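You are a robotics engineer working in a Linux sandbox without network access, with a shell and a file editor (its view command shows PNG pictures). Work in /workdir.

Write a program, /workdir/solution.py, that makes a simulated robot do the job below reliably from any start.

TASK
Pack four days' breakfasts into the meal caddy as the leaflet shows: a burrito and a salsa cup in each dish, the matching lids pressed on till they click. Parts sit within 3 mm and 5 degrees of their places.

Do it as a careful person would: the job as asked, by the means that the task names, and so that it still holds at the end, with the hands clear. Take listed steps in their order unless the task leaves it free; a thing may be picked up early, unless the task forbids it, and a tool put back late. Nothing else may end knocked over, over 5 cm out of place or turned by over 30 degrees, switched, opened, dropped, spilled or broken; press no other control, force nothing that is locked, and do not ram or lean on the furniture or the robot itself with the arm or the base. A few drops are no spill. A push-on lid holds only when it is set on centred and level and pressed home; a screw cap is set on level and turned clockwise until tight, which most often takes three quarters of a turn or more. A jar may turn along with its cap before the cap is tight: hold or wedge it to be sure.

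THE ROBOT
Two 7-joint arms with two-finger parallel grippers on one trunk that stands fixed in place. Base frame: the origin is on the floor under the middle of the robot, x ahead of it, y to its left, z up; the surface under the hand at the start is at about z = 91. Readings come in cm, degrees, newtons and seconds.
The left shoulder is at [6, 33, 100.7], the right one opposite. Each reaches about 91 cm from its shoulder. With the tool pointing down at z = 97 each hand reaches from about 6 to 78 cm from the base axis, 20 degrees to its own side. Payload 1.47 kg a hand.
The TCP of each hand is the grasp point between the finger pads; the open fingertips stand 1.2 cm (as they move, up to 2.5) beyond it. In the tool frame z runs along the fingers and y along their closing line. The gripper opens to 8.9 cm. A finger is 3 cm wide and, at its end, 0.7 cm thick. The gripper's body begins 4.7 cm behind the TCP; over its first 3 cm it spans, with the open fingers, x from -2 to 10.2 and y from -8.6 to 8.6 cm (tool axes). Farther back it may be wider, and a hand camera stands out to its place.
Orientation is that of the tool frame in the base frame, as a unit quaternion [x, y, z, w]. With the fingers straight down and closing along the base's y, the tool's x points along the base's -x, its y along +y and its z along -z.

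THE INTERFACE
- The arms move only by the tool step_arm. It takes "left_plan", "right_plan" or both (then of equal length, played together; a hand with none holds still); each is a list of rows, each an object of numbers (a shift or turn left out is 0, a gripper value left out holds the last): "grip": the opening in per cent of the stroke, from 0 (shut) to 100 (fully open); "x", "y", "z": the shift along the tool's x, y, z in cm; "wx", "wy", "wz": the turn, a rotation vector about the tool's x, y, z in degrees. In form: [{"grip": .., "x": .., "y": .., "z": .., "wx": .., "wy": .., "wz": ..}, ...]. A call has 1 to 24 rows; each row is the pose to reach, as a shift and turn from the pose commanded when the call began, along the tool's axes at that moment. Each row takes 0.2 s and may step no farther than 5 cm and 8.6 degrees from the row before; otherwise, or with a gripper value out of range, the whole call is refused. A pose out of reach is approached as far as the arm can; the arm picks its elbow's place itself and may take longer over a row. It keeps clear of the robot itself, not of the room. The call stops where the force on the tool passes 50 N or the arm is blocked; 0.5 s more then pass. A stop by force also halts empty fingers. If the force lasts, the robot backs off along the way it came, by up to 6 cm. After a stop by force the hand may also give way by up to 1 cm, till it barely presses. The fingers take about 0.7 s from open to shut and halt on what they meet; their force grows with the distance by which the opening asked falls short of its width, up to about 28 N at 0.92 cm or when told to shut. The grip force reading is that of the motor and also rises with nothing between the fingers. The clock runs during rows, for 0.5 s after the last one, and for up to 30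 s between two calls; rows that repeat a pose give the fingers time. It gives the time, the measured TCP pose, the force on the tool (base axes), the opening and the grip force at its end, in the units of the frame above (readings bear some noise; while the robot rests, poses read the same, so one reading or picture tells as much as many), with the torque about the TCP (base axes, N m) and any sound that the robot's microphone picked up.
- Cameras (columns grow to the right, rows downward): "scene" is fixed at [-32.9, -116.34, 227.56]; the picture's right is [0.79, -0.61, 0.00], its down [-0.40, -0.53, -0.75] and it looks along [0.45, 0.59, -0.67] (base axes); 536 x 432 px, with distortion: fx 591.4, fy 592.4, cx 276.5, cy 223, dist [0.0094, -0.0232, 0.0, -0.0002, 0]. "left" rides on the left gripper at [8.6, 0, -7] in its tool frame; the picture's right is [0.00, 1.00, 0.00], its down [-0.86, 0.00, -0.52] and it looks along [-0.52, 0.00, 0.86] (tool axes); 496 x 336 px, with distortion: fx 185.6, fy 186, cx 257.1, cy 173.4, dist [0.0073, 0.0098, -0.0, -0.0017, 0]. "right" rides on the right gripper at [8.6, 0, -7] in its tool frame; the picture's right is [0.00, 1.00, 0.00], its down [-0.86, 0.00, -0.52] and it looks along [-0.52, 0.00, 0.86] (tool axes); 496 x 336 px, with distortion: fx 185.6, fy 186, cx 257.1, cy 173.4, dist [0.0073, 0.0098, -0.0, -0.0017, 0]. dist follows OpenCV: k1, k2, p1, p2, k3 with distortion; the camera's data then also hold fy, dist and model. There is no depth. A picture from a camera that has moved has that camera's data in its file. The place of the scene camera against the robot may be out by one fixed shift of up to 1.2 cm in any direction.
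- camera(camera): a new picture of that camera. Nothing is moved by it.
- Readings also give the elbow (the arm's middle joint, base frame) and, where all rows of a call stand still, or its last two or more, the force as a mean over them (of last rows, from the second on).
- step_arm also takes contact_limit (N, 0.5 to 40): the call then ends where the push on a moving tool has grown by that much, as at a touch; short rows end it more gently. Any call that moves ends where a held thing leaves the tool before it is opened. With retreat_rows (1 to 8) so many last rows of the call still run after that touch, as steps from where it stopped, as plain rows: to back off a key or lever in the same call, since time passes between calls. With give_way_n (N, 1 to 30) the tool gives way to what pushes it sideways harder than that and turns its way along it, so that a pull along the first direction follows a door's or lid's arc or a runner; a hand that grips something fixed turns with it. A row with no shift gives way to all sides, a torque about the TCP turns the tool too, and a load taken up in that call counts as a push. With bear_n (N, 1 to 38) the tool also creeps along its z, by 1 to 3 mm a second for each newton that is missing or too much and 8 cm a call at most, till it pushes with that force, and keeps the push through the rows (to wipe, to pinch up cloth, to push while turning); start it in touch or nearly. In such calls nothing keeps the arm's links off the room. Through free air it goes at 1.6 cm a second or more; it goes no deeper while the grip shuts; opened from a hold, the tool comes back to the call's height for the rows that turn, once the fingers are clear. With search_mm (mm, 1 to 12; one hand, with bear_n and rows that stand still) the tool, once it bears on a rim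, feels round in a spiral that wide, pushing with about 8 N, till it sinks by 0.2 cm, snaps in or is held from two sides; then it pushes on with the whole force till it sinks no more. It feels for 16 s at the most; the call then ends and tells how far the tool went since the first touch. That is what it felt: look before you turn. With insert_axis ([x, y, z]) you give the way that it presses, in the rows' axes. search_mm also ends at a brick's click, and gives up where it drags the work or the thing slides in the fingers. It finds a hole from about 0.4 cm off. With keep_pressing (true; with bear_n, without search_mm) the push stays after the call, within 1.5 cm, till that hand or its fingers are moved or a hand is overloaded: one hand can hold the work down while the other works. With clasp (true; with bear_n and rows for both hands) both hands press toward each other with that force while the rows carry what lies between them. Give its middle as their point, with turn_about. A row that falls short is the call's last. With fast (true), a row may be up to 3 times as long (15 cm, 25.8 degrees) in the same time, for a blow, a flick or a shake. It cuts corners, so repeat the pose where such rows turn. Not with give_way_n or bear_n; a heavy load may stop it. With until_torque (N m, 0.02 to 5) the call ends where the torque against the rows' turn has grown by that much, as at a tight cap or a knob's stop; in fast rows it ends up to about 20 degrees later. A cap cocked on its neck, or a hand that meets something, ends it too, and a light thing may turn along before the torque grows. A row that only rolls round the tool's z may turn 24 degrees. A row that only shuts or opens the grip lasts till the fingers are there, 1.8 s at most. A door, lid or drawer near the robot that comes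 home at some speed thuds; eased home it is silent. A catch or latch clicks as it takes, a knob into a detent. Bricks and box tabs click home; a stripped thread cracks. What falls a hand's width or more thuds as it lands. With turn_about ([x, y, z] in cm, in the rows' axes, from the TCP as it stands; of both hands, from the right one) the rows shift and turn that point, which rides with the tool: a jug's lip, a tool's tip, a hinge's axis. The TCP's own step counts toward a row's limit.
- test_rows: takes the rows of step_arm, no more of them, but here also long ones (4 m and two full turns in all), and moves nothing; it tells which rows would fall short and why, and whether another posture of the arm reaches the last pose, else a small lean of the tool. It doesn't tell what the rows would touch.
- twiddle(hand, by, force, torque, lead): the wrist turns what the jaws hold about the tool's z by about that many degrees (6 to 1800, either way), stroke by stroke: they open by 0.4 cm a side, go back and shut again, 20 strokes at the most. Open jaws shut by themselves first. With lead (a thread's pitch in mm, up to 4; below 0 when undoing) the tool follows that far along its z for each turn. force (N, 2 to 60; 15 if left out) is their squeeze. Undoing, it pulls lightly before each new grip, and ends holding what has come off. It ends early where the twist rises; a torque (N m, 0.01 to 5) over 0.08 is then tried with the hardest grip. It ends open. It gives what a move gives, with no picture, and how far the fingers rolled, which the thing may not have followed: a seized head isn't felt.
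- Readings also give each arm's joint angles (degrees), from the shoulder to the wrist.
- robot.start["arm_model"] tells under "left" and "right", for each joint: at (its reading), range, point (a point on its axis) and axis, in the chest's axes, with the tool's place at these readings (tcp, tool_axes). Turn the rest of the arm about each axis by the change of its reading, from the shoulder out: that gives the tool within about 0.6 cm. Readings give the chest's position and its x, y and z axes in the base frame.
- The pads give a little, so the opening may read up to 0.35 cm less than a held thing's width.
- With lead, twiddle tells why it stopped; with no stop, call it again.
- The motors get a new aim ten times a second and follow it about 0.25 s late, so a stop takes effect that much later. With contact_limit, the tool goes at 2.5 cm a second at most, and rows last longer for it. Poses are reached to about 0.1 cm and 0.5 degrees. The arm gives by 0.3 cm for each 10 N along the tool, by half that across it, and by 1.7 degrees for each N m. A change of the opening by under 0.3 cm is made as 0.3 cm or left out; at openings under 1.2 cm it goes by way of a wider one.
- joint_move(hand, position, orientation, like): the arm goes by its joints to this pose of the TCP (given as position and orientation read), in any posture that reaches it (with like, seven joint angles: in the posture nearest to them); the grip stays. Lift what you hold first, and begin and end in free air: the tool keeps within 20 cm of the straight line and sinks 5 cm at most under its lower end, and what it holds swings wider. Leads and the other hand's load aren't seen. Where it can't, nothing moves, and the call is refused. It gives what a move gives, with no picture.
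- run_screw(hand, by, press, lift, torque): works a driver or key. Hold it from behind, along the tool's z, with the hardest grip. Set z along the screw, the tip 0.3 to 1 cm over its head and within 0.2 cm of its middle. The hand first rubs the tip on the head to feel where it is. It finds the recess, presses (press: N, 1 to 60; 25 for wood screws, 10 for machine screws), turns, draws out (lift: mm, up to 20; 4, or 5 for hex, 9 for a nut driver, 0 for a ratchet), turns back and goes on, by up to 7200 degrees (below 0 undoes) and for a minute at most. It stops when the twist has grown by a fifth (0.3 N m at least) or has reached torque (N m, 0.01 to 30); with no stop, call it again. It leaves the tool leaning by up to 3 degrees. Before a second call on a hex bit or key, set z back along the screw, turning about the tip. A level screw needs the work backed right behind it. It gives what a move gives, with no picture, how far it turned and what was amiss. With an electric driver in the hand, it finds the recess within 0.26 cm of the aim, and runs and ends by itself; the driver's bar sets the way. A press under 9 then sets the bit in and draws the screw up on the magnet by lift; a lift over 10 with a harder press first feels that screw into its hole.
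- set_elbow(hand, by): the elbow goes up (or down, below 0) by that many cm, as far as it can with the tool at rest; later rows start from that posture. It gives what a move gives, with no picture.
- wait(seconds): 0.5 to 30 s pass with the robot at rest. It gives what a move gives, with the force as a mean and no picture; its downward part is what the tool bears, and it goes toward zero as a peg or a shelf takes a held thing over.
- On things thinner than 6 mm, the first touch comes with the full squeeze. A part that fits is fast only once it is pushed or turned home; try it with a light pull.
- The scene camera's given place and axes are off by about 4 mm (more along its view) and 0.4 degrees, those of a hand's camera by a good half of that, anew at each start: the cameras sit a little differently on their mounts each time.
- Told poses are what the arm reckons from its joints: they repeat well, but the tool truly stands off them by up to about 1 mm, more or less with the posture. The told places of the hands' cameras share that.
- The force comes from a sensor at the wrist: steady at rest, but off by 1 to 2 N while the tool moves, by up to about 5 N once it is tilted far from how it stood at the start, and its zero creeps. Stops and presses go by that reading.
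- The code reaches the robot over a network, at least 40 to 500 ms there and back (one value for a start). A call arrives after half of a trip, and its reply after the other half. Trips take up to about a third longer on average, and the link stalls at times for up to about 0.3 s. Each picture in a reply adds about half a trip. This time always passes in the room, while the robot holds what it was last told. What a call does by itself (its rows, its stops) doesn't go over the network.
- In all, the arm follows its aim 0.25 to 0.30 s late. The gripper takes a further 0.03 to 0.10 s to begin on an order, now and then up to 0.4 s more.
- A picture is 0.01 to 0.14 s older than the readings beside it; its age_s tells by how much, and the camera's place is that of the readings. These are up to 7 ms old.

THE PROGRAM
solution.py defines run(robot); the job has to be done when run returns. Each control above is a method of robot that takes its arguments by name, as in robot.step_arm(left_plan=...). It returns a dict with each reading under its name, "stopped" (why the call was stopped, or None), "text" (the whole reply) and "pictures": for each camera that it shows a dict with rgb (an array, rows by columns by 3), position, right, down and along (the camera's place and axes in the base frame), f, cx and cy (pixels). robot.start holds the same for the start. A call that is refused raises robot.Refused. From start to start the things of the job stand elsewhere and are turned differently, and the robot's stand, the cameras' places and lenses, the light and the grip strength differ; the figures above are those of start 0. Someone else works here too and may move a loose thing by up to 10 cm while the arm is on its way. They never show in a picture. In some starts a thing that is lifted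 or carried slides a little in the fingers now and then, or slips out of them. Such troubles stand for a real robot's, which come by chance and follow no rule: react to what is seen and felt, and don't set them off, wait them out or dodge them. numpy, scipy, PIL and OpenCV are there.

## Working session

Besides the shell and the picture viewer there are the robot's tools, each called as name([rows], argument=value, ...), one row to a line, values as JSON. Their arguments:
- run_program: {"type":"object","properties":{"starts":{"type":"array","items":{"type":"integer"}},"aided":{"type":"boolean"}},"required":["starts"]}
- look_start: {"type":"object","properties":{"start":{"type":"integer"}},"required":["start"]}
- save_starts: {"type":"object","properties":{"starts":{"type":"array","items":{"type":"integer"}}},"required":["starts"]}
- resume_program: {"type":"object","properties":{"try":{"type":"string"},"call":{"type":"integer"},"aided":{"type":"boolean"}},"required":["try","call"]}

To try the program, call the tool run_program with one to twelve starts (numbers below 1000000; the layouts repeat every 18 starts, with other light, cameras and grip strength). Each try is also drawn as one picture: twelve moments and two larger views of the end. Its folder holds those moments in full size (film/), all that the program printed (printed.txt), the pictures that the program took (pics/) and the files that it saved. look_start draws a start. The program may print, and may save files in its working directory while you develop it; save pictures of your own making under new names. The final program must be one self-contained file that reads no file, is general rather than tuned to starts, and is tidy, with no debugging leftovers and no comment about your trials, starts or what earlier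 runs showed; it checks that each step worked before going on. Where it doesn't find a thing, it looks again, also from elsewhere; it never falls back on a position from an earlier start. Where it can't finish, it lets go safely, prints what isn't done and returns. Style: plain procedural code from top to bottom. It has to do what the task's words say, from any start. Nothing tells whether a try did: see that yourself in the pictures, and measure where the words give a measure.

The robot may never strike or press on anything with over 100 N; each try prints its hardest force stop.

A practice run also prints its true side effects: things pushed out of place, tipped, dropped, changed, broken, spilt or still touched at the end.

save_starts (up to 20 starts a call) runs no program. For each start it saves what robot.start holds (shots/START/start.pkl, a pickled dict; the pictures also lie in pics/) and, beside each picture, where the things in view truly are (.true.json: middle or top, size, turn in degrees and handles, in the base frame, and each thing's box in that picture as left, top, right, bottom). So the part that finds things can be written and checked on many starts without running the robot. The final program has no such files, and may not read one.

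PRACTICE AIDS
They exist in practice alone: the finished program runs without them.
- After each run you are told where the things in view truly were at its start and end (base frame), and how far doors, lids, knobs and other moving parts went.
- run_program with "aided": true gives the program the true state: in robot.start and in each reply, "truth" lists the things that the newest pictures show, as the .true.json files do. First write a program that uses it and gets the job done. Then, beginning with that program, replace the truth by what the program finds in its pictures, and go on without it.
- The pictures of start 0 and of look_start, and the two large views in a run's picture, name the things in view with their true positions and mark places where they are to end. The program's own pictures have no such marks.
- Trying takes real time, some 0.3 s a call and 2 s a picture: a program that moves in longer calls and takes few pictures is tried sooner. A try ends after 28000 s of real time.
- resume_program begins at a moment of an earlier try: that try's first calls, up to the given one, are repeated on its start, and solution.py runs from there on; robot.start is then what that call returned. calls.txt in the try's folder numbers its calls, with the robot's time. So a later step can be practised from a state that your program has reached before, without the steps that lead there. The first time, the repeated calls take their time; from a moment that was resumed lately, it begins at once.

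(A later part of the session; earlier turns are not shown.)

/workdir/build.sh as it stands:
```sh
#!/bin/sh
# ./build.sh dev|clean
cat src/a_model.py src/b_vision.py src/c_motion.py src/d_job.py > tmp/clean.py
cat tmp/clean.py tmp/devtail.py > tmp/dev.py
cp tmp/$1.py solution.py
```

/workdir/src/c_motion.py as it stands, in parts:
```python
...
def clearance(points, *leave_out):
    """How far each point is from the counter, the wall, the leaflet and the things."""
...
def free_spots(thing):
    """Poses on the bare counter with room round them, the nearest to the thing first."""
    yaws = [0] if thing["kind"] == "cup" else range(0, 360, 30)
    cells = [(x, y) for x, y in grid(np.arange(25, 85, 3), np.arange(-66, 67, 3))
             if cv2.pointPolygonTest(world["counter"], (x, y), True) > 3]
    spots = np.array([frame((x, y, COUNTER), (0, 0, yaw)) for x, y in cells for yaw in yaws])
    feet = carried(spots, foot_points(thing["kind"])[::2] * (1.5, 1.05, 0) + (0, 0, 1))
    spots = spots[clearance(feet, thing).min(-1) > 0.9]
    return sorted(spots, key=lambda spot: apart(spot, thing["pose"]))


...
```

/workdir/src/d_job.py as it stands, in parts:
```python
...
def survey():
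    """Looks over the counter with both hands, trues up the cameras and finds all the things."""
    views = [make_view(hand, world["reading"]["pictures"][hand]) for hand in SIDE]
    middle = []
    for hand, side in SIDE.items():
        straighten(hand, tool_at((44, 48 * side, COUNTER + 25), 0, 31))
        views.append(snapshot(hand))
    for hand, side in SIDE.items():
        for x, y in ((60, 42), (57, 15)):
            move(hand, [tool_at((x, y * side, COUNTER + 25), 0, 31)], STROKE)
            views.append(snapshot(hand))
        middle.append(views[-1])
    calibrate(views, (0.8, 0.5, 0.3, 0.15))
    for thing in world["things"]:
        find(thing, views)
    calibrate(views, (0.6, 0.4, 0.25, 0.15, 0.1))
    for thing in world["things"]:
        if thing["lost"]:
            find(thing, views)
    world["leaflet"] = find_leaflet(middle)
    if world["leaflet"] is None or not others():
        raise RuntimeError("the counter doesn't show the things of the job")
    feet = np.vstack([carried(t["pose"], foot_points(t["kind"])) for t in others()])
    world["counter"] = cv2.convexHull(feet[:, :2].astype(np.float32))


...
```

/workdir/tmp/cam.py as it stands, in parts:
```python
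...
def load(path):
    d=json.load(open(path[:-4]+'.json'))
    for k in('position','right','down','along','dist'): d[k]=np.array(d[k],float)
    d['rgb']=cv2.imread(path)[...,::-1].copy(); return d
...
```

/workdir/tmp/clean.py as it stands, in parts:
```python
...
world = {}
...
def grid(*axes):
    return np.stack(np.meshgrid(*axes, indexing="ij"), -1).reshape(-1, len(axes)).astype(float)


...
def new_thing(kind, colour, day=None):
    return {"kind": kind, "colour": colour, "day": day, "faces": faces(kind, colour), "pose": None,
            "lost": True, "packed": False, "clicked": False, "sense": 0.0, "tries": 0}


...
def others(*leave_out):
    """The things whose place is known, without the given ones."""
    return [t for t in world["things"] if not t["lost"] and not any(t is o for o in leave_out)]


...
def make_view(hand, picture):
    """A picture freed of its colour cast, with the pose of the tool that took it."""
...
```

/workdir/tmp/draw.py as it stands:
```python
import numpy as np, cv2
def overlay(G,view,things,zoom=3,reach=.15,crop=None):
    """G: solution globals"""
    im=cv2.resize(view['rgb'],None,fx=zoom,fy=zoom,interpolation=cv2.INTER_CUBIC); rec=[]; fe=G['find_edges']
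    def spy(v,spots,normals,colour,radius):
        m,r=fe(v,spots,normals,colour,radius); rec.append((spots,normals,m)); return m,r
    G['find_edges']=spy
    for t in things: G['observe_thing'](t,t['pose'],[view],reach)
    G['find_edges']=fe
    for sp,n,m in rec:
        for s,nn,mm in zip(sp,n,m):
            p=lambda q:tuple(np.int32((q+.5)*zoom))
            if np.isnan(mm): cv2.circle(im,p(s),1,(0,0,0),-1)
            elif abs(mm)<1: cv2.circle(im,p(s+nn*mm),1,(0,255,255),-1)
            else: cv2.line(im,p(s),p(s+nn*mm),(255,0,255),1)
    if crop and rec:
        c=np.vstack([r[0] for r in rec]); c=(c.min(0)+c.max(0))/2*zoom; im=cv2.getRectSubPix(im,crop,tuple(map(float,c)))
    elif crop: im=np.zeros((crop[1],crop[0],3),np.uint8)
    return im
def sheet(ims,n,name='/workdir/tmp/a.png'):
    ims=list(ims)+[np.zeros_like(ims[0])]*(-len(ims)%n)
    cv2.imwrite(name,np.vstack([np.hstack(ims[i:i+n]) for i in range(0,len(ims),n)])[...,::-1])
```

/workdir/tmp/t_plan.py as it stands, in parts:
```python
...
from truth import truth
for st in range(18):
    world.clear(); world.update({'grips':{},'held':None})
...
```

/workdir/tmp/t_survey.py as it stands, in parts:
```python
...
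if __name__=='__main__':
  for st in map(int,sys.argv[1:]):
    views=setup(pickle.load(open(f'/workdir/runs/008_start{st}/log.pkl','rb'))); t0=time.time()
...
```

```bash
cd /workdir && python3 - <<'E'
p='src/c_motion.py'; s=open(p).read()
s=s.replace('''    cells = [(x, y) for x, y in grid(np.arange(25, 85, 3), np.arange(-66, 67, 3))
             if cv2.pointPolygonTest(world["counter"], (x, y), True) > 3]
''','''    low, high = world["counter"]
    cells = grid(np.arange(low[0] + 3, high[0], 3), np.arange(low[1] + 3, high[1], 3))
''').replace('''    spots = spots[clearance(feet, thing).min(-1) > 0.9]
''','''    on_counter = ((feet[..., :2] > low - 2) & (feet[..., :2] < high + 2)).all((1, 2))
    spots = spots[on_counter & (clearance(feet, thing).min(-1) > 0.9)]
''')
open(p,'w').write(s)
p='src/d_job.py'; s=open(p).read()
s=s.replace('cv2.convexHull(feet[:, :2].astype(np.float32))','feet[:, :2].min(0), feet[:, :2].max(0)'); open(p,'w').write(s)
p='tmp/t_plan.py'; s=open(p).read()
s=s.replace('cv2.convexHull(feet[:, :2].astype(np.float32))','feet[:, :2].min(0), feet[:, :2].max(0)').replace('in range(18)','in map(int,sys.argv[1:])'); open(p,'w').write(s)
E
./build.sh dev; python3 tmp/t_plan.py 2 11
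```

```text
2 4s d3L c15 t39 | d2L c17 t18 RELAY(inf)
11 6s d0L c11 t-10 | d2L cinf t-20 | l1R c16 t10 RELAY(inf)
```

run_program(starts=[0,2,8,10], aided=true)

```text
start 0: the program ran to its end; ended at 2007 s after 1206 calls; force stops 0; side effects: none; picture: runs/009_start0/film.png
truly, at the start (base frame, cm): meal caddy middle [43.2, 4.0, 93.2], turned -88.0 degrees; red burrito dish middle [58.7, 44.3, 92.1], turned -89.0 degrees; yellow burrito dish middle [57.8, 29.1, 92.1], turned -95.0 degrees; green burrito dish middle [66.4, 56.6, 92.1], turned 90.0 degrees; blue burrito dish middle [58.0, 37.2, 92.1], turned -90.0 degrees; chilled burrito middle [37.3, 56.6, 93.2], turned 6.0 degrees; chilled burrito middle [37.7, 49.3, 93.2], turned 2.0 degrees; chilled burrito middle [38.2, 42.0, 93.2], turned 5.0 degrees; chilled burrito middle [38.7, 34.7, 93.2], turned 3.0 degrees; red salsa cup middle [33.3, -28.4, 92.7], turned -171.0 degrees; green salsa cup middle [32.9, -36.9, 92.7], turned -164.0 degrees; red salsa cup middle [37.9, -52.3, 92.7], turned 163.0 degrees; green salsa cup middle [39.9, -20.0, 92.7], turned 151.0 degrees; red dome lid middle [49.9, -31.9, 92.7], turned -84.0 degrees; yellow dome lid middle [59.1, -51.2, 92.7], turned -89.0 degrees; green dome lid middle [62.3, -22.9, 92.7], turned -91.0 degrees
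truly, at the end (base frame, cm): meal caddy middle [43.2, 4.0, 93.2], turned -88.0 degrees; red burrito dish middle [43.8, 16.8, 93.3], turned -88.0 degrees; yellow burrito dish middle [44.2, 8.2, 93.3], turned -88.0 degrees; green burrito dish middle [44.3, -0.3, 93.3], turned -88.0 degrees; blue burrito dish middle [44.6, -8.8, 93.3], turned 92.0 degrees; chilled burrito middle [43.3, -8.5, 95.4], turned 180.0 degrees; chilled burrito middle [41.1, 16.8, 94.4], turned 1.0 degrees; chilled burrito middle [41.4, -0.5, 94.4], turned 0.0 degrees; chilled burrito middle [41.5, 8.2, 94.4], turned 1.0 degrees; red salsa cup middle [50.5, -0.1, 94.3], turned -152.0 degrees; green salsa cup middle [51.1, -8.5, 94.3], turned 133.0 degrees; red salsa cup middle [50.1, 16.9, 94.3], turned -133.0 degrees; green salsa cup middle [38.4, -18.7, 92.7], turned 151.0 degrees; red dome lid middle [43.8, 16.8, 95.5], turned -88.0 degrees; yellow dome lid middle [59.1, -51.2, 92.7], turned -89.0 degrees; green dome lid middle [44.3, -0.3, 95.6], turned -88.0 degrees
WED dish: the fingers didn't close on it
MON burrito: stopped in row 2 (left hand): the held thing left the tool; the commanded pose is now the measured one
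THU dish: stopped in row 3 (left hand): the held thing left the tool; the commanded pose is now the measured one
THU dish: the fingers met something on the way down
TUE burrito: the fingers didn't close on it
THU dish: the fingers met something on the way down
THU dish: the fingers met something on the way down
TUE cup: the arm fell short
TUE cup: the arm fell short
right hand: the arm fell short
TUE cup: the arm fell short
TUE cup: the arm fell short
TUE cup: the arm fell short
TUE cup: the arm fell short
TUE cup: the arm fell short
TUE cup: the arm fell short
TUE cup: the arm fell short
TUE cup: the arm fell short
THU cup: the fingers met something on the way down
Not done: WED dish, THU dish, WED burrito, THU burrito, TUE cup, WED cup, THU cup, TUE lid, WED lid, THU lid

start 2: the program ran to its end; ended at 1493 s after 863 calls; force stops 0; side effects: none; picture: runs/009_start2/film.png
truly, at the start (base frame, cm): meal caddy middle [61.2, -7.2, 93.2], turned -80.0 degrees; red burrito dish middle [70.8, 51.7, 92.1], turned -99.0 degrees; yellow burrito dish middle [66.1, 20.3, 92.1], turned -90.0 degrees; green burrito dish middle [76.4, 39.5, 92.1], turned 77.0 degrees; blue burrito dish middle [70.8, 29.3, 92.1], turned -96.0 degrees; chilled burrito middle [45.7, 46.0, 93.2], turned 2.0 degrees; chilled burrito middle [45.8, 38.7, 93.2], turned -2.0 degrees; chilled burrito middle [45.8, 31.4, 93.2], turned 1.0 degrees; chilled burrito middle [45.8, 24.1, 93.2], turned -1.0 degrees; red salsa cup middle [52.6, -34.4, 92.7], turned 23.0 degrees; green salsa cup middle [42.6, -36.2, 92.7], turned -57.0 degrees; red salsa cup middle [51.5, -44.1, 92.7], turned -177.0 degrees; green salsa cup middle [40.3, -55.1, 92.7], turned -32.0 degrees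; red dome lid middle [67.2, -41.5, 92.7], turned -93.0 degrees; yellow dome lid middle [57.1, -63.2, 92.7], turned -97.0 degrees; green dome lid middle [68.3, -33.3, 92.7], turned -89.0 degrees
truly, at the end (base frame, cm): meal caddy middle [61.2, -7.2, 93.2], turned -80.0 degrees; red burrito dish middle [59.8, 5.6, 93.3], turned -80.0 degrees; yellow burrito dish middle [61.5, -2.7, 93.3], turned -80.0 degrees; green burrito dish middle [62.9, -11.1, 93.3], turned -80.0 degrees; blue burrito dish middle [63.7, 29.5, 92.1], turned -96.0 degrees; chilled burrito middle [45.7, 46.0, 93.2], turned 2.0 degrees; chilled burrito middle [57.1, 5.1, 94.4], turned 10.0 degrees; chilled burrito middle [58.7, -3.2, 94.4], turned 10.0 degrees; chilled burrito middle [60.0, -11.8, 94.4], turned 11.0 degrees; red salsa cup middle [68.8, -10.0, 94.3], turned 52.0 degrees; green salsa cup middle [67.7, -1.4, 94.3], turned -28.0 degrees; red salsa cup middle [66.0, 6.8, 94.3], turned -119.0 degrees; green salsa cup middle [40.3, -55.1, 92.7], turned -32.0 degrees; red dome lid middle [59.8, 5.6, 95.5], turned -80.0 degrees; yellow dome lid middle [61.5, -2.7, 95.5], turned -80.0 degrees; green dome lid middle [62.9, -11.1, 95.5], turned -80.0 degrees
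THU dish: the arm fell short
THU dish: the arm fell short
THU dish: the arm fell short
THU dish: the arm fell short
THU dish: the arm fell short
THU dish: the arm fell short
THU dish: the arm fell short
THU dish: the arm fell short
THU dish: the arm fell short
MON burrito: the arm fell short
MON burrito: the arm fell short
MON burrito: the arm fell short
MON burrito: the arm fell short
MON burrito: the arm fell short
MON burrito: the arm fell short
WED burrito: the arm fell short
WED burrito: the arm fell short
WED burrito: the arm fell short
WED burrito: the arm fell short
WED burrito: the arm fell short
WED burrito: the arm fell short
WED burrito: the arm fell short
WED burrito: the arm fell short
WED burrito: the arm fell short
TUE burrito: the fingers didn't close on it
WED lid: stopped in row 1 (right hand): the held thing left the tool; the commanded pose is now the measured one
WED lid: stopped in row 1 (right hand): the held thing left the tool; the commanded pose is now the measured one
WED lid: stopped in row 1 (right hand): the held thing left the tool; the commanded pose is now the measured one
WED lid: stopped in row 1 (right hand): the held thing left the tool; the commanded pose is now the measured one
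WED lid: stopped in row 1 (right hand): the held thing left the tool; the commanded pose is now the measured one
TUE lid: it can't be lined up with its place
TUE lid: the arm fell short
TUE lid: it doesn't show between the fingers
TUE lid: it doesn't show between the fingers
WED dish: the fingers didn't close on it
WED dish: the fingers didn't close on it
Not done: WED dish, THU dish, WED burrito, THU burrito, WED cup, THU cup, WED lid, THU lid

start 8: the program ran to its end; ended at 1118 s after 777 calls; force stops 0; side effects: none; picture: runs/009_start8/film.png
truly, at the start (base frame, cm): meal caddy middle [46.5, 7.0, 93.2], turned -90.0 degrees; red burrito dish middle [60.0, 50.1, 92.1], turned -95.0 degrees; yellow burrito dish middle [63.4, 24.8, 92.1], turned 3.0 degrees; green burrito dish middle [63.8, 65.9, 92.1], turned 2.0 degrees; blue burrito dish middle [59.8, 40.4, 92.1], turned -95.0 degrees; chilled burrito middle [38.6, 54.8, 93.2], turned -3.0 degrees; chilled burrito middle [38.0, 47.5, 93.2], turned -7.0 degrees; chilled burrito middle [37.4, 40.2, 93.2], turned -4.0 degrees; chilled burrito middle [37.0, 33.1, 93.2], turned -7.0 degrees; red salsa cup middle [38.9, -43.3, 92.7], turned -156.0 degrees; green salsa cup middle [37.9, -19.9, 92.7], turned -87.0 degrees; red salsa cup middle [32.7, -35.1, 92.7], turned 50.0 degrees; green salsa cup middle [33.9, -27.0, 92.7], turned 81.0 degrees; red dome lid middle [56.3, -26.9, 92.7], turned -88.0 degrees; yellow dome lid middle [65.6, -43.7, 92.7], turned -90.0 degrees; green dome lid middle [68.9, -17.4, 92.7], turned 95.0 degrees
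truly, at the end (base frame, cm): meal caddy middle [46.5, 7.0, 93.2], turned -90.0 degrees; red burrito dish middle [47.4, 20.0, 93.3], turned -90.0 degrees; yellow burrito dish middle [47.6, 11.4, 93.3], turned -90.0 degrees; green burrito dish middle [47.5, 2.7, 93.3], turned -90.0 degrees; blue burrito dish middle [47.7, -5.9, 93.3], turned -90.0 degrees; chilled burrito middle [45.1, -6.1, 94.4], turned 0.0 degrees; chilled burrito middle [44.8, 2.9, 94.4], turned 1.0 degrees; chilled burrito middle [44.7, 20.1, 94.4], turned -1.0 degrees; chilled burrito middle [44.9, 11.5, 94.4], turned 3.0 degrees; red salsa cup middle [53.6, 2.9, 94.3], turned -111.0 degrees; green salsa cup middle [37.9, -19.9, 92.7], turned -87.0 degrees; red salsa cup middle [53.7, 20.1, 94.3], turned 82.0 degrees; green salsa cup middle [33.9, -27.0, 92.7], turned 81.0 degrees; red dome lid middle [56.3, -26.9, 92.7], turned -88.0 degrees; yellow dome lid middle [65.6, -43.7, 92.7], turned -90.0 degrees; green dome lid middle [68.9, -17.4, 92.7], turned 95.0 degrees
MON dish: the fingers didn't close on it
THU dish: stopped in row 6 (right hand): the held thing left the tool; the commanded pose is now the measured one
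TUE burrito: the fingers didn't close on it
MON burrito: the fingers didn't close on it
WED burrito: the fingers met something on the way down
WED burrito: the fingers met something on the way down
WED burrito: the fingers met something on the way down
WED burrito: the fingers met something on the way down
WED burrito: the fingers met something on the way down
WED burrito: the fingers met something on the way down
WED burrito: the fingers met something on the way down
WED burrito: the fingers met something on the way down
TUE cup: no grip can reach it
TUE cup: no grip can reach it
TUE cup: no grip can reach it
TUE cup: no grip can reach it
TUE cup: no grip can reach it
TUE cup: no grip can reach it
TUE cup: no grip can reach it
TUE cup: no grip can reach it
TUE cup: no grip can reach it
TUE cup: no grip can reach it
MON burrito: the fingers didn't close on it
Not done: THU dish, MON burrito, WED burrito, THU burrito, TUE cup, THU cup, MON lid, TUE lid, WED lid, THU lid

start 10: the program ran to its end; ended at 623 s after 491 calls; force stops 0; side effects: none; picture: runs/009_start10/film.png
truly, at the start (base frame, cm): meal caddy middle [46.3, -5.4, 93.2], turned 2.0 degrees; red burrito dish middle [61.3, 34.7, 92.1], turned -90.0 degrees; yellow burrito dish middle [54.0, 12.9, 92.1], turned -92.0 degrees; green burrito dish middle [59.1, 52.9, 92.1], turned -145.0 degrees; blue burrito dish middle [65.8, 24.6, 92.1], turned -90.0 degrees; chilled burrito middle [38.2, 45.8, 93.2], turned 2.0 degrees; chilled burrito middle [38.3, 38.5, 93.2], turned -2.0 degrees; chilled burrito middle [38.3, 31.2, 93.2], turned 1.0 degrees; chilled burrito middle [38.3, 23.9, 93.2], turned -1.0 degrees; red salsa cup middle [38.1, -65.5, 92.7], turned -60.0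 degrees; green salsa cup middle [40.9, -49.6, 92.7], turned 116.0 degrees; red salsa cup middle [33.4, -42.2, 92.7], turned -29.0 degrees; green salsa cup middle [42.7, -24.2, 92.7], turned 0.0 degrees; red dome lid middle [57.9, -41.0, 92.7], turned -90.0 degrees; yellow dome lid middle [53.4, -61.5, 92.7], turned -76.0 degrees; green dome lid middle [56.1, -30.8, 92.7], turned -94.0 degrees
truly, at the end (base frame, cm): meal caddy middle [46.3, -5.4, 93.2], turned 2.0 degrees; red burrito dish middle [33.3, -4.8, 93.3], turned 2.0 degrees; yellow burrito dish middle [42.0, -4.5, 93.3], turned 2.0 degrees; green burrito dish middle [50.5, -4.3, 93.3], turned 2.0 degrees; blue burrito dish middle [59.2, -3.9, 93.3], turned 2.0 degrees; chilled burrito middle [38.2, 45.8, 93.2], turned 2.0 degrees; chilled burrito middle [38.3, 38.5, 93.2], turned -2.0 degrees; chilled burrito middle [38.3, 31.2, 93.2], turned 1.0 degrees; red salsa cup middle [49.9, 2.1, 94.3], turned 18.0 degrees; green salsa cup middle [58.8, 2.5, 94.3], turned 180.0 degrees; red salsa cup middle [33.0, 1.5, 94.3], turned 34.0 degrees; green salsa cup middle [41.6, 1.9, 94.3], turned 32.0 degrees; red dome lid middle [57.9, -41.0, 92.7], turned -90.0 degrees; yellow dome lid middle [53.4, -61.5, 92.7], turned -76.0 degrees; green dome lid middle [56.1, -30.8, 92.7], turned -94.0 degrees; blue dome lid middle [64.7, -49.7, 92.7], turned -88.0 degrees
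THU dish: the arm fell short
MON burrito: the arm fell short
MON burrito: the arm fell short
MON burrito: the arm fell short
MON burrito: the arm fell short
MON burrito: the arm fell short
MON burrito: the arm fell short
MON burrito: the arm fell short
MON burrito: the arm fell short
MON burrito: the arm fell short
MON burrito: the arm fell short
WED burrito: the arm fell short
WED burrito: the arm fell short
WED burrito: the arm fell short
WED burrito: the arm fell short
WED burrito: the arm fell short
WED burrito: the arm fell short
WED burrito: the arm fell short
WED burrito: the arm fell short
WED burrito: the arm fell short
WED burrito: the arm fell short
TUE burrito: the arm fell short
TUE burrito: the arm fell short
TUE burrito: the arm fell short
TUE burrito: the arm fell short
TUE burrito: the arm fell short
TUE burrito: the arm fell short
TUE burrito: the arm fell short
TUE burrito: the arm fell short
TUE burrito: the arm fell short
TUE burrito: the arm fell short
THU burrito: the arm fell short
THU burrito: the arm fell short
THU burrito: the arm fell short
THU burrito: the arm fell short
THU burrito: the arm fell short
THU burrito: the arm fell short
THU burrito: the arm fell short
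THU burrito: the arm fell short
THU burrito: the arm fell short
THU burrito: the arm fell short
WED cup: the arm fell short
WED cup: the arm fell short
WED cup: the arm fell short
WED cup: the arm fell short
WED cup: the arm fell short
WED cup: the arm fell short
WED cup: the arm fell short
WED cup: the arm fell short
THU dish: no grip can reach it
THU dish: no grip can reach it
THU dish: no grip can reach it
THU dish: no grip can reach it
THU dish: no grip can reach it
THU dish: no grip can reach it
THU dish: no grip can reach it
THU dish: no grip can reach it
THU dish: no grip can reach it
Not done: THU dish, MON burrito, TUE burrito, WED burrito, THU burrito, WED cup, THU cup, MON lid, TUE lid, WED lid, THU lid
```

```bash
cd /workdir; grep -v "pic \|^ *[0-9.]* find.*True" runs/009_start0/out.txt | cut -c1-190 | sed 's/  */ /g' | head -75
```

```text
 16.9 leaflet [68. 1.8] [-0.16 0.03 -0.2 0.06 0.09 0.01] [ 0.1 0.21 0.01 0.03 -0.06 0.15]
 31.5 PLAN TUE dish try 1 left cost 0.2 take (57.82 29.13 2.84 y175.4 t0.0) put (44.06 8.27 4.04 y-178.2 t0.0) 
 34.8 follow tray LOST [ 0. -0. 0.] 0.18/0.28 
 34.8 follow TUE dish [-0.05 0.03 -0.11] 0.96/1.00 est-true [ 0.06 0.08 -0. ] dyaw 0.3 tilt 0
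 34.8 find tray False (38.10 45.59 -0.00 y93.7 t0.0) 0.00/0.07 0.00/0.06 0.05/0.21 0.00/0.09 0.00/0.36 s0.00 
 39.9 gap 4.90 -> 5.40 12.0 N
 43.5 held TUE dish True [ 0.01 -0.11 -0.01 -0.1 0. 0.07] 0.96/1.00 0.96/1.00 est-true [0.07 0. 0.03] dyaw -0.2 tilt 0
 43.5 follow caddy [-0.04 0.1 0.2 ] 0.78/0.81 est-true [ 0.3 -0.01 0.05] dyaw 0.0 tilt 0
 49.8 lower 0.02 touch [ 0. -0.03 -0.02 0.12 0.02 0.13]
 51.0 gap 6.60 -> 6.64 0.1 N
 52.2 put TUE dish [-0. 0.1 -0. 0. -0. -0.16] 0.96/1.00 est-true [ 0.03 0.03 -0. ] dyaw -0.2 tilt 0
 52.2 PLAN WED dish try 1 left cost 1.5 take (66.13 56.62 3.06 y179.8 t10.0) put (44.67 -0.26 4.26 y2.0 t10.0) 
 56.7 follow WED dish [-0.01 0.02 0.1 ] 0.95/1.00 est-true [-0.05 0.01 0. ] dyaw -0.1 tilt 0
 61.6 gap 4.90 -> 4.93 0.1 N
 61.6 RECOVER RuntimeError: the fingers didn't close on it
 62.8 gap 5.83 -> 5.85 0.1 N
 66.0 PLAN WED dish try 2 left cost 1.1 take (61.61 60.99 2.84 y179.8 t0.0) put (44.43 -0.27 4.04 y2.0 t0.0) 
 69.5 follow WED dish [ 0.02 -0. 0.08] 0.96/1.00 est-true [ 0.02 0.01 -0. ] dyaw -0.1 tilt 0
 74.5 gap 4.90 -> 5.40 12.2 N
 82.7 held WED dish True [ 0. 0.07 -0.34 -0.41 0. -0.42] 0.96/1.00 est-true [0.12 0.01 0.02] dyaw 0.3 tilt 0
 82.7 follow caddy [-0.07 -0.04 0.03] 0.71/0.73 est-true [0.24 0.06 0.05] dyaw 0.0 tilt 0
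 88.4 lower 0.27 touch [-0.01 0.01 -0.27 0. 0.3 -0.31]
 89.7 gap 6.60 -> 6.64 0.0 N
 90.8 put WED dish [-0.03 -0.03 -0. 0. -0. -0.03] 0.96/1.00 est-true [ 0.06 0.06 -0. ] dyaw -0.0 tilt 0
 90.8 PLAN MON dish try 1 left cost 5.1 take (58.66 44.32 2.84 y-178.6 t0.0) put (43.79 17.01 4.04 y-178.0 t0.0) 
 98.6 follow MON dish [-0.1 0. -0.07] 0.96/1.00 est-true [-0.04 0.12 -0. ] dyaw 0.3 tilt 0
 103.3 gap 4.90 -> 5.40 13.6 N
 107.3 held MON dish True [ 0. -0.07 -0.01 -0.07 0. -0.04] 0.96/1.00 0.96/1.00 est-true [ 0.07 -0.02 0. ] dyaw -0.0 tilt 0
 112.4 lower 0.58 touch [-0.01 -0.05 -0.58 -0.23 0.04 0.1 ]
 114.8 held MON dish True [ 0. 0. -0. -0.04 0. 0.01] 0.96/1.00 0.96/1.00 est-true [-0.04 0.03 0.04] dyaw 0.0 tilt 0
 121.2 lower 0.04 touch [ 0. 0.03 -0.04 -0.11 -0.12 0.1 ]
 122.4 gap 6.60 -> 6.64 0.1 N
 123.6 put MON dish [ 0.02 0.07 0. 0. 0. -0.23] 0.96/1.00 est-true [-0. 0.02 0. ] dyaw -0.4 tilt 0
 123.6 PLAN THU dish try 1 left cost 0.4 take (58.04 37.24 2.84 y179.9 t0.0) put (44.66 -8.85 4.04 y-178.2 t0.0) 
 126.8 follow THU dish [ 0.01 -0.03 0.15] 0.96/1.00 est-true [0.01 0.03 0. ] dyaw 0.1 tilt 0
 132.2 gap 4.90 -> 5.40 13.7 N
 137.0 held THU dish True [ 0. -0.09 -0.01 -0.11 0. -0.16] 0.96/1.00 0.96/1.00 est-true [0.03 0.02 0.02] dyaw 0.4 tilt 0
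 142.2 lower 0.55 touch [ 0.02 0.01 -0.55 -0. 0. -0.05]
 144.6 held THU dish True [ 0. -0. -0. -0.06 0. 0.02] 0.96/1.00 0.96/1.00 est-true [ 0.03 0.01 -0.02] dyaw 0.0 tilt 0
 149.8 lower 0.6 touch [ 0.04 0.05 -0.6 0.12 -0.17 0.05]
 152.4 held THU dish True [-0. 0. -0. -0.03 0. -0.01] 0.96/1.00 0.96/1.00 est-true [0.08 0.05 0.01] dyaw 0.0 tilt 0
 157.6 lower 0.63 touch [-0.04 -0.01 -0.63 -0. 0.02 -0.1 ]
 160.1 held THU dish True [-0. -0.01 -0. -0.02 0. -0.02] 0.96/1.00 0.96/1.00 est-true [ 0.04 0.03 -0.04] dyaw 0.0 tilt 0
 166.3 lower 0.0 touch [-0.02 -0.03 -0. -0. 0. -0.08]
 167.9 gap 6.60 -> 6.64 0.1 N
 169.0 put THU dish [-0.03 -0.09 -0. 0. -0. 0.04] 0.96/1.00 est-true [0.05 0.07 0. ] dyaw 0.0 tilt 0
 172.0 follow caddy [-0.01 -0.11 -0.12] 0.75/0.76 est-true [0.18 0.02 0.05] dyaw -0.1 tilt 0
 172.0 put MON dish [ 0.04 0.08 -0. 0. -0. -0.2 ] 0.89/0.93 est-true [-0.06 0. 0. ] dyaw -0.3 tilt 0
 172.0 put TUE dish [ 0.03 0.11 0. 0. -0. -0.14] 0.93/1.00 est-true [-0.05 0.01 0. ] dyaw -0.3 tilt 0
 172.0 put WED dish [-0.05 -0.01 -0. 0. -0. 0.09] 0.93/1.00 est-true [ 0.02 -0.01 0. ] dyaw -0.0 tilt 0
 172.0 put THU dish [ 0.03 -0.01 -0. 0. -0. 0.11] 0.55/0.57 0.51/0.71 est-true [-0. 0.02 0. ] dyaw -0.0 tilt 0
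 172.0 PLAN TUE burrito try 1 left cost 0.2 take (38.76 34.68 3.90 y-177.5 t0.0) put (41.45 8.23 5.10 y-178.3 t0.0) 
 176.1 follow TUE burrito [-0.01 0.09 0.61] 0.93/1.00 est-true [-0.03 -0.04 -0. ] dyaw 90.1 tilt 0
 181.0 gap 4.07 -> 4.23 3.3 N
 184.7 held TUE burrito True [-0.05 0.07 -0. -0.03 -0.01 0.51] 0.93/0.96 0.83/0.86 est-true [ 0.05 -0. 0.07] dyaw 90.4 tilt 0
 184.7 logerr follow TypeError("can't multiply sequence by non-int of type 'numpy.bool'")
 190.2 lower -0.01 free [ 0.07 -0.01 -0.84 -0.21 0.03 -0.04]
 191.4 gap 5.44 -> 5.43 0.0 N
 192.6 logerr follow TypeError("can't multiply sequence by non-int of type 'numpy.bool'")
 192.6 put TUE burrito [ 0.23 0.12 0. 0. 0. 179.99] 0.88/0.93 est-true [ 0.08 -0.1 0. ] dyaw 89.7 tilt 0
 192.6 PLAN MON burrito try 1 left cost 0.3 take (37.74 49.33 3.90 y-177.8 t0.0) put (40.94 16.80 5.10 y-178.3 t0.0) 
 197.1 follow MON burrito [-0.12 0.02 -0.15] 0.89/0.96 est-true [ 0.02 -0.09 -0. ] dyaw 90.1 tilt 0
 201.8 gap 4.07 -> 4.23 5.7 N
 205.8 held MON burrito True [-0.05 0.03 -0.46 -0.74 -0.02 0.44] 0.94/1.00 est-true [ 0.04 -0.02 0.02] dyaw 90.1 tilt 0
 205.8 logerr follow TypeError("can't multiply sequence by non-int of type 'numpy.bool'")
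 205.8 logerr follow TypeError("can't multiply sequence by non-int of type 'numpy.bool'")
 211.2 lower -0.0 free [ 0.02 0.04 -0.85 0.14 0.17 -0.2 ]
 212.4 gap 5.44 -> 5.40 0.0 N
 213.7 logerr follow TypeError("can't multiply sequence by non-int of type 'numpy.bool'")
 213.7 put MON burrito [ 0.21 -0.19 0. -0. 0. -179.66] 0.92/0.99 est-true [ 0.04 -0.05 0. ] dyaw 89.9 tilt 0
 213.7 PLAN WED burrito try 1 left cost 0.4 take (38.15 41.82 3.90 y-175.2 t0.0) put (41.43 -0.31 5.10 y-178.1 t0.0) 
 216.8 follow WED burrito [ 0.13 -0.05 0.31] 0.93/1.00 est-true [-0.02 -0.05 -0. ] dyaw 90.1 tilt 0
 221.3 gap 4.07 -> 4.23 2.8 N
 225.9 held WED burrito True [-0.04 0.04 -0. -0.04 -0.01 1.02] 0.84/0.88 0.82/0.86 est-true [0.02 0.04 0.06] dyaw 90.7 tilt 1
 225.9 logerr follow TypeError("can't multiply sequence by non-int of type 'numpy.bool'")
```

```bash
cd /workdir && cat > tmp/lg <<'E'
#!/bin/sh
# lg run t0 t1 [grep -v pattern]
awk -v a=$2 -v b=$3 '$1>=a && $1<=b' /workdir/runs/$1/out.txt | grep -v "logerr\|${4:-XXXX}" | sed -e 's/  */ /g' -e 's/est-true/e/' -e 's/-0\. /0 /g' -e 's/ 0\. / 0 /g' -e 's/\[ /[/g' -e 's/\([ \/[-]\)0\./\1./g' | cut -c1-170
E
chmod +x tmp/lg; tmp/lg 009_start0 226 420 "gap\|lower\|tray" | head -90
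```

```text
 234.1 pic 34 call 138
 234.1 put WED burrito [.18 .03 0 0 0 179.17] .92/1.00 e [.07 -.09 0 ] dyaw 91.0 tilt 0
 234.1 PLAN THU burrito try 1 left cost .6 take (37.30 56.56 3.90 y-174.1 t0.0) put (41.77 -8.94 5.10 y-178.0 t0.0) 
 238.8 pic 35 call 141
 238.8 follow THU burrito [-.04 .05 .21] .93/1.00 e [-.05 -.08 0 ] dyaw 90.1 tilt 0
 249.2 pic 36 call 146
 249.2 held THU burrito True [-.05 .05 0 -.03 -.01 .63] .88/.92 .80/.85 e [.11 -.01 .04] dyaw 90.5 tilt 0
 257.4 pic 37 call 151
 257.4 put THU burrito [.15 -.06 0 0 0 179.08] .73/.81 .70/.77 e [.01 -.09 0 ] dyaw 90.0 tilt 0
 257.4 PLAN MON burrito try 2 left cost 23.7 take (40.94 16.65 5.75 y-178.1 t0.0) put (41.13 16.87 5.75 y-178.4 t0.0) 
 263.1 pic 38 call 154
 263.1 follow caddy [0 -.07 -.22] .84/.86 e [.16 .02 .05] dyaw -.2 tilt 0
 269.5 RECOVER RuntimeError: stopped in row 2 (left hand): the held thing left the tool; the commanded pose is now the measured one
 275.8 pic 39 call 162
 275.8 find MON burrito True (40.81 16.87 1.60 y94.1 t0.0) .55/.59 .56/.65 .29/.38 .00/1.00 .12/.17 s0.00 e [-.29 -.13 0 ] dyaw 91.1 tilt 0
 275.8 PLAN MON burrito try 3 left cost 23.7 take (40.81 16.87 5.75 y-175.9 t0.0) put (41.16 16.93 5.75 y-178.1 t0.0) 
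 281.5 pic 40 call 165
 281.5 follow MON burrito [.02 -.3 .55] .88/.91 e [0 -.09 0 ] dyaw 91.6 tilt 0
 288.9 pic 41 call 170
 288.9 held MON burrito True [-.07 .03 0 0 -.02 .94] .94/1.00 .94/1.00 e [.02 -.1 .06] dyaw 90.4 tilt 1
 297.4 pic 42 call 175
 297.4 put MON burrito [.09 .1 0 . 0 179.11] .87/.90 e [.06 -.16 0 ] dyaw 91.0 tilt 0
 297.4 PLAN TUE burrito try 2 left cost 23.8 take (41.56 7.87 5.75 y-179.0 t0.0) put (41.38 8.08 5.75 y-177.5 t0.0) 
 302.5 pic 43 call 178
 310.0 pic 44 call 183
 310.0 held TUE burrito True [-.06 .02 0 -.03 -.02 .58] .94/1.00 .92/.97 e [.06 -.05 .03] dyaw 90.9 tilt 0
 318.2 pic 45 call 188
 318.2 put TUE burrito [.07 .03 0 0 0 178.96] .89/.96 e [.01 -.09 0 ] dyaw 90.4 tilt 0
 321.1 pic 46 call 190
 321.1 put MON dish [-.13 .12 0 . 0 -.33] .89/.94 e [-.03 .06 0 ] dyaw -.4 tilt 0
 321.1 put TUE dish [.01 .11 0 . 0 -.31] .93/1.00 e [-.05 .02 0 ] dyaw -.4 tilt 0
 321.1 put WED dish [-.07 -.01 0 . 0 . ] .93/.98 e [.01 0 . ] dyaw -.1 tilt 0
 321.1 put THU dish [-.04 -.01 .22 -.91 16.95 -.66] .38/.52 .55/.73 e [.02 -.24 .17] dyaw -.6 tilt 0
 321.1 put MON burrito [-.08 .09 0 . 0 178.08] .70/.73 .79/.91 e [.06 .07 0 ] dyaw 89.6 tilt 0
 321.1 put TUE burrito [.35 -.26 1.66 -.01 -4.78 -179.37] .38/.48 .63/.72 e [-.1 -.21 1.66] dyaw 91.1 tilt 0
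 321.1 put WED burrito [.18 -.23 0 0 0 179.04] .81/.85 e [-.01 -.07 0 ] dyaw 90.9 tilt 0
 321.1 put THU burrito [-.57 -.25 .36 26.22 6.51 -175.67] .56/.63 .74/.78 e [-.16 .43 .76] dyaw 92.0 tilt 0
 327.2 PLAN THU dish try 2 right cost 11.3 take (44.66 -9.65 4.13 y-178.9 t17.0) put (44.61 -8.86 4.04 y-178.1 t0.0) 
 331.4 pic 47 call 195
 331.4 follow caddy [.21 .02 -.24] .69/.71 e [.2 -.2 .05] dyaw -.3 tilt 0
 331.4 follow TUE burrito LOST [0 . -.] .18/.21 e [-.1 -.21 1.66] dyaw 91.1 tilt 0
 331.4 find TUE burrito True (41.39 7.84 1.60 y90.7 t0.0) .81/.91 s0.00 e [-.01 -.26 0 ] dyaw 89.7 tilt 0
 339.4 pic 48 call 200
 339.4 held THU dish True [.02 .14 -.68 .87 0 .38] .77/.82 e [-.08 -.15 -.41] dyaw -.2 tilt 17
 347.4 pic 49 call 205
 347.4 put THU dish [-.08 .02 0 . 0 .15] .94/1.00 e [-.01 -.14 0 ] dyaw -.2 tilt 0
 350.3 pic 50 call 207
 350.3 follow caddy [-.02 -.12 .03] .72/.74 e [.08 -.14 .05] dyaw -.3 tilt 0
 350.3 put MON dish [-.12 .1 0 0 . -.13] .87/.91 e [-.11 -.1 0 ] dyaw -.4 tilt 0
 350.3 put TUE dish [.02 .09 0 . 0 -.16] .93/1.00 e [-.16 -.13 0 ] dyaw -.5 tilt 0
 350.3 put WED dish [-.07 -.06 0 0 . .06] .93/.99 e [-.15 -.15 0 ] dyaw -.2 tilt 0
 350.3 put THU dish LOST [-.06 .13 0 . 0 .13] .45/.50 .47/.67 e [-.01 -.14 0 ] dyaw -.2 tilt 0
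 350.3 put MON burrito [-.05 .08 0 . 0 177.58] .83/.87 e [-.02 -.12 0 ] dyaw 89.1 tilt 0
 350.3 put WED burrito [.16 -.21 0 0 0 178.94] .90/.98 e [-.15 -.19 0 ] dyaw 90.7 tilt 0
 352.8 pic 51 call 209
 352.8 follow TUE cup LOST [0 0 .] .00/.11 e [-.07 .01 .05] dyaw -153.3 tilt 0
 352.8 find TUE cup False (39.83 -19.99 -.00 y-2.3 t0.0) .35/.42 s0.00 e [-.07 .01 .05] dyaw -153.3 tilt 0
 352.8 find THU dish False (44.59 -8.94 1.20 y-88.2 t0.0) .04/.19 .11/.35 .03/.21 .03/.21 .03/.21 s0.51 e [-.01 -.14 0 ] dyaw -.2 tilt 0
 355.1 pic 52 call 211
 355.1 find THU dish False (44.59 -8.94 1.20 y-88.2 t0.0) .04/.21 .25/.39 .25/.39 .15/.26 .00/.11 s0.51 e [-.01 -.14 0 ] dyaw -.2 tilt 0
 355.1 FALLEN THU dish True (44.51 -8.99 1.20 y91.8 t0.8) .04/.14 .04/.15 .27/.43 .41/.49 .04/.15 .04/.15 e [-.09 -.18 0 ] dyaw 179.8 tilt 0
 362.0 PLAN THU dish try 3 left cost 1.2 take (44.51 -8.95 4.04 y-178.2 t0.8) put (44.46 -9.03 4.04 y1.7 t0.0) 
 367.1 pic 53 call 216
 367.1 follow caddy [-.14 .19 .33] .57/.59 e [.25 -.01 .05] dyaw .1 tilt 0
 367.1 follow THU dish [.25 -.22 -.01] .94/1.00 e [.12 .08 0 ] dyaw 179.8 tilt 0
 373.5 RECOVER RuntimeError: stopped in row 3 (left hand): the held thing left the tool; the commanded pose is now the measured one
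 385.7 pic 54 call 226
 385.7 follow caddy [.14 -.15 -.38] .70/.73 e [.11 -.16 .05] dyaw -.3 tilt 0
 385.7 find THU dish False (44.54 -8.70 6.22 y91.7 t0.8) .18/.38 .04/.19 .07/.16 .03/.18 .04/.17 s0.00 
 388.0 pic 55 call 228
 388.0 find THU dish True (45.32 -9.07 1.20 y92.4 t0.0) .70/1.00 .02/.19 .08/.29 .09/.34 .01/.47 s0.00 e [.52 -.37 -.6 ] dyaw 178.4 tilt 4
 393.6 PLAN THU dish try 4 left cost 1.2 take (45.32 -9.07 4.04 y2.4 t0.0) put (44.46 -9.03 4.04 y-178.3 t0.0) 
 401.7 pic 56 call 234
 401.7 follow caddy [-.24 .15 .28] .64/.66 e [.22 .09 .05] dyaw .0 tilt 0
 401.7 follow THU dish [0 . -.] .48/1.00 e [.52 -.37 -.6 ] dyaw 178.4 tilt 4
 404.8 RECOVER RuntimeError: the fingers met something on the way down
 419.2 pic 57 call 242
 419.2 follow caddy [.25 -.13 -.33] .68/.70 e [.1 -.16 .05] dyaw -.3 tilt 0
 419.2 find THU dish True (45.08 -8.74 1.20 y93.7 t0.0) .16/.45 .04/.15 .57/.94 .03/.18 .06/.19 s0.00 e [.28 -.04 -.6 ] dyaw 179.7 tilt 4
```

```bash
cd /workdir && ls runs/009_start0 && cp tmp/dev.py tmp/dev009.py && cat > tmp/replay.py <<'E'
"""replay.py run code maxpics : replays recorded replies, dumps world state at each picture to runs/<run>/states.pkl"""
import sys,pickle,zlib,copy,io
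run,code,mx=sys.argv[1],sys.argv[2],int(sys.argv[3])
G={}; exec(open(code).read(),G)
log=pickle.loads(zlib.decompress(open(f'/workdir/runs/{run}/rec.pkz','rb').read())); states=[]
class R:
    start=log[0]; i=0
    class Refused(Exception): pass
    def __getattr__(s,name):
        def g(**k):
            R.i+=1; n,kk,r=log[R.i]
            if n!=name: print('diverged',R.i); raise SystemExit
            if name=='camera':
                w=G['world']; states.append(copy.deepcopy({k:v for k,v in w.items() if k not in('robot','grips','reading')})|{'reading':{k:v for k,v in w['reading'].items() if k!='pictures'},'call':R.i})
                for t in states[-1]['things']: t.pop('faces')
                if len(states)>=mx: raise SystemExit
            if isinstance(r,str): raise R.Refused(r)
            return r
        return g
try: G['run'](R(),io.StringIO())
finally: pickle.dump(states,open(f'/workdir/runs/{run}/states.pkl','wb'))
E
cat > tmp/st.py <<'E'
"""exec this: gives solution globals + at(run,pic) -> view with world restored as before that picture"""
import sys,pickle,zlib,copy,time; sys.path.insert(0,'/workdir/tmp')
exec(open('/workdir/tmp/clean.py').read())
from draw import overlay,sheet
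np.set_printoptions(suppress=True,precision=2,linewidth=200)
_C={}
def rec(run):
    if _C.get('run')!=run: _C.update(run=run,log=pickle.loads(zlib.decompress(open(f'/workdir/runs/{run}/rec.pkz','rb').read())),states=pickle.load(open(f'/workdir/runs/{run}/states.pkl','rb')))
    return _C['log'],_C['states']
def at(run,pic):
    log,states=rec(run); world.clear(); world.update(copy.deepcopy(states[pic-1]),grips={})
    for t in world['things']:
        for k,v in new_thing(t['kind'],t['colour'],t['day']).items(): t.setdefault(k,v)
    n,k,r=log[world['call']]; tr=r.get('truth'); world['truth']=tr['things'] if isinstance(tr,dict) else tr
    return make_view(k['camera'],r['pictures'][k['camera']])
def ov(view,things,**k): return overlay(globals(),view,things,**k)
E
(python3 tmp/replay.py 009_start0 tmp/dev009.py 330 & python3 tmp/replay.py 009_start2 tmp/dev009.py 300; wait)
python3 - <<'E'
exec(open('tmp/st.py').read())
ims=[]
for pic in (46,51):
    v=at('009_start0',pic); ims.append(ov(v,others(),zoom=2))
sheet(ims,2)
E
```

```text
calls.txt
film
film.png
out.txt
pics
printed.txt
rec.pkz
solution.py
WED dish: the fingers didn't close on it
MON burrito: stopped in row 2 (left hand): the held thing left the tool; the commanded pose is now the measured one
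THU dish: stopped in row 3 (left hand): the held thing left the tool; the commanded pose is now the measured one
THU dish: the fingers met something on the way down
TUE burrito: the fingers didn't close on it
THU dish: the fingers met something on the way down
THU dish: the fingers met something on the way down
TUE cup: the arm fell short
TUE cup: the arm fell short
right hand: the arm fell short
TUE cup: the arm fell short
TUE cup: the arm fell short
TUE cup: the arm fell short
TUE cup: the arm fell short
TUE cup: the arm fell short
TUE cup: the arm fell short
TUE cup: the arm fell short
TUE cup: the arm fell short
THU cup: the fingers met something on the way down
Not done: WED dish, THU dish, WED burrito, THU burrito, TUE cup, WED cup, THU cup, TUE lid, WED lid, THU lid
THU dish: the arm fell short
THU dish: the arm fell short
THU dish: the arm fell short
THU dish: the arm fell short
THU dish: the arm fell short
THU dish: the arm fell short
THU dish: the arm fell short
THU dish: the arm fell short
THU dish: the arm fell short
MON burrito: the arm fell short
MON burrito: the arm fell short
MON burrito: the arm fell short
MON burrito: the arm fell short
MON burrito: the arm fell short
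MON burrito: the arm fell short
WED burrito: the arm fell short
WED burrito: the arm fell short
WED burrito: the arm fell short
WED burrito: the arm fell short
WED burrito: the arm fell short
WED burrito: the arm fell short
WED burrito: the arm fell short
WED burrito: the arm fell short
WED burrito: the arm fell short
TUE burrito: the fingers didn't close on it
WED lid: stopped in row 1 (right hand): the held thing left the tool; the commanded pose is now the measured one
WED lid: stopped in row 1 (right hand): the held thing left the tool; the commanded pose is now the measured one
WED lid: stopped in row 1 (right hand): the held thing left the tool; the commanded pose is now the measured one
WED lid: stopped in row 1 (right hand): the held thing left the tool; the commanded pose is now the measured one
WED lid: stopped in row 1 (right hand): the held thing left the tool; the commanded pose is now the measured one
TUE lid: it can't be lined up with its place
TUE lid: the arm fell short
TUE lid: it doesn't show between the fingers
TUE lid: it doesn't show between the fingers
WED dish: the fingers didn't close on it
WED dish: the fingers didn't close on it
Not done: WED dish, THU dish, WED burrito, THU burrito, WED cup, THU cup, WED lid, THU lid
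```

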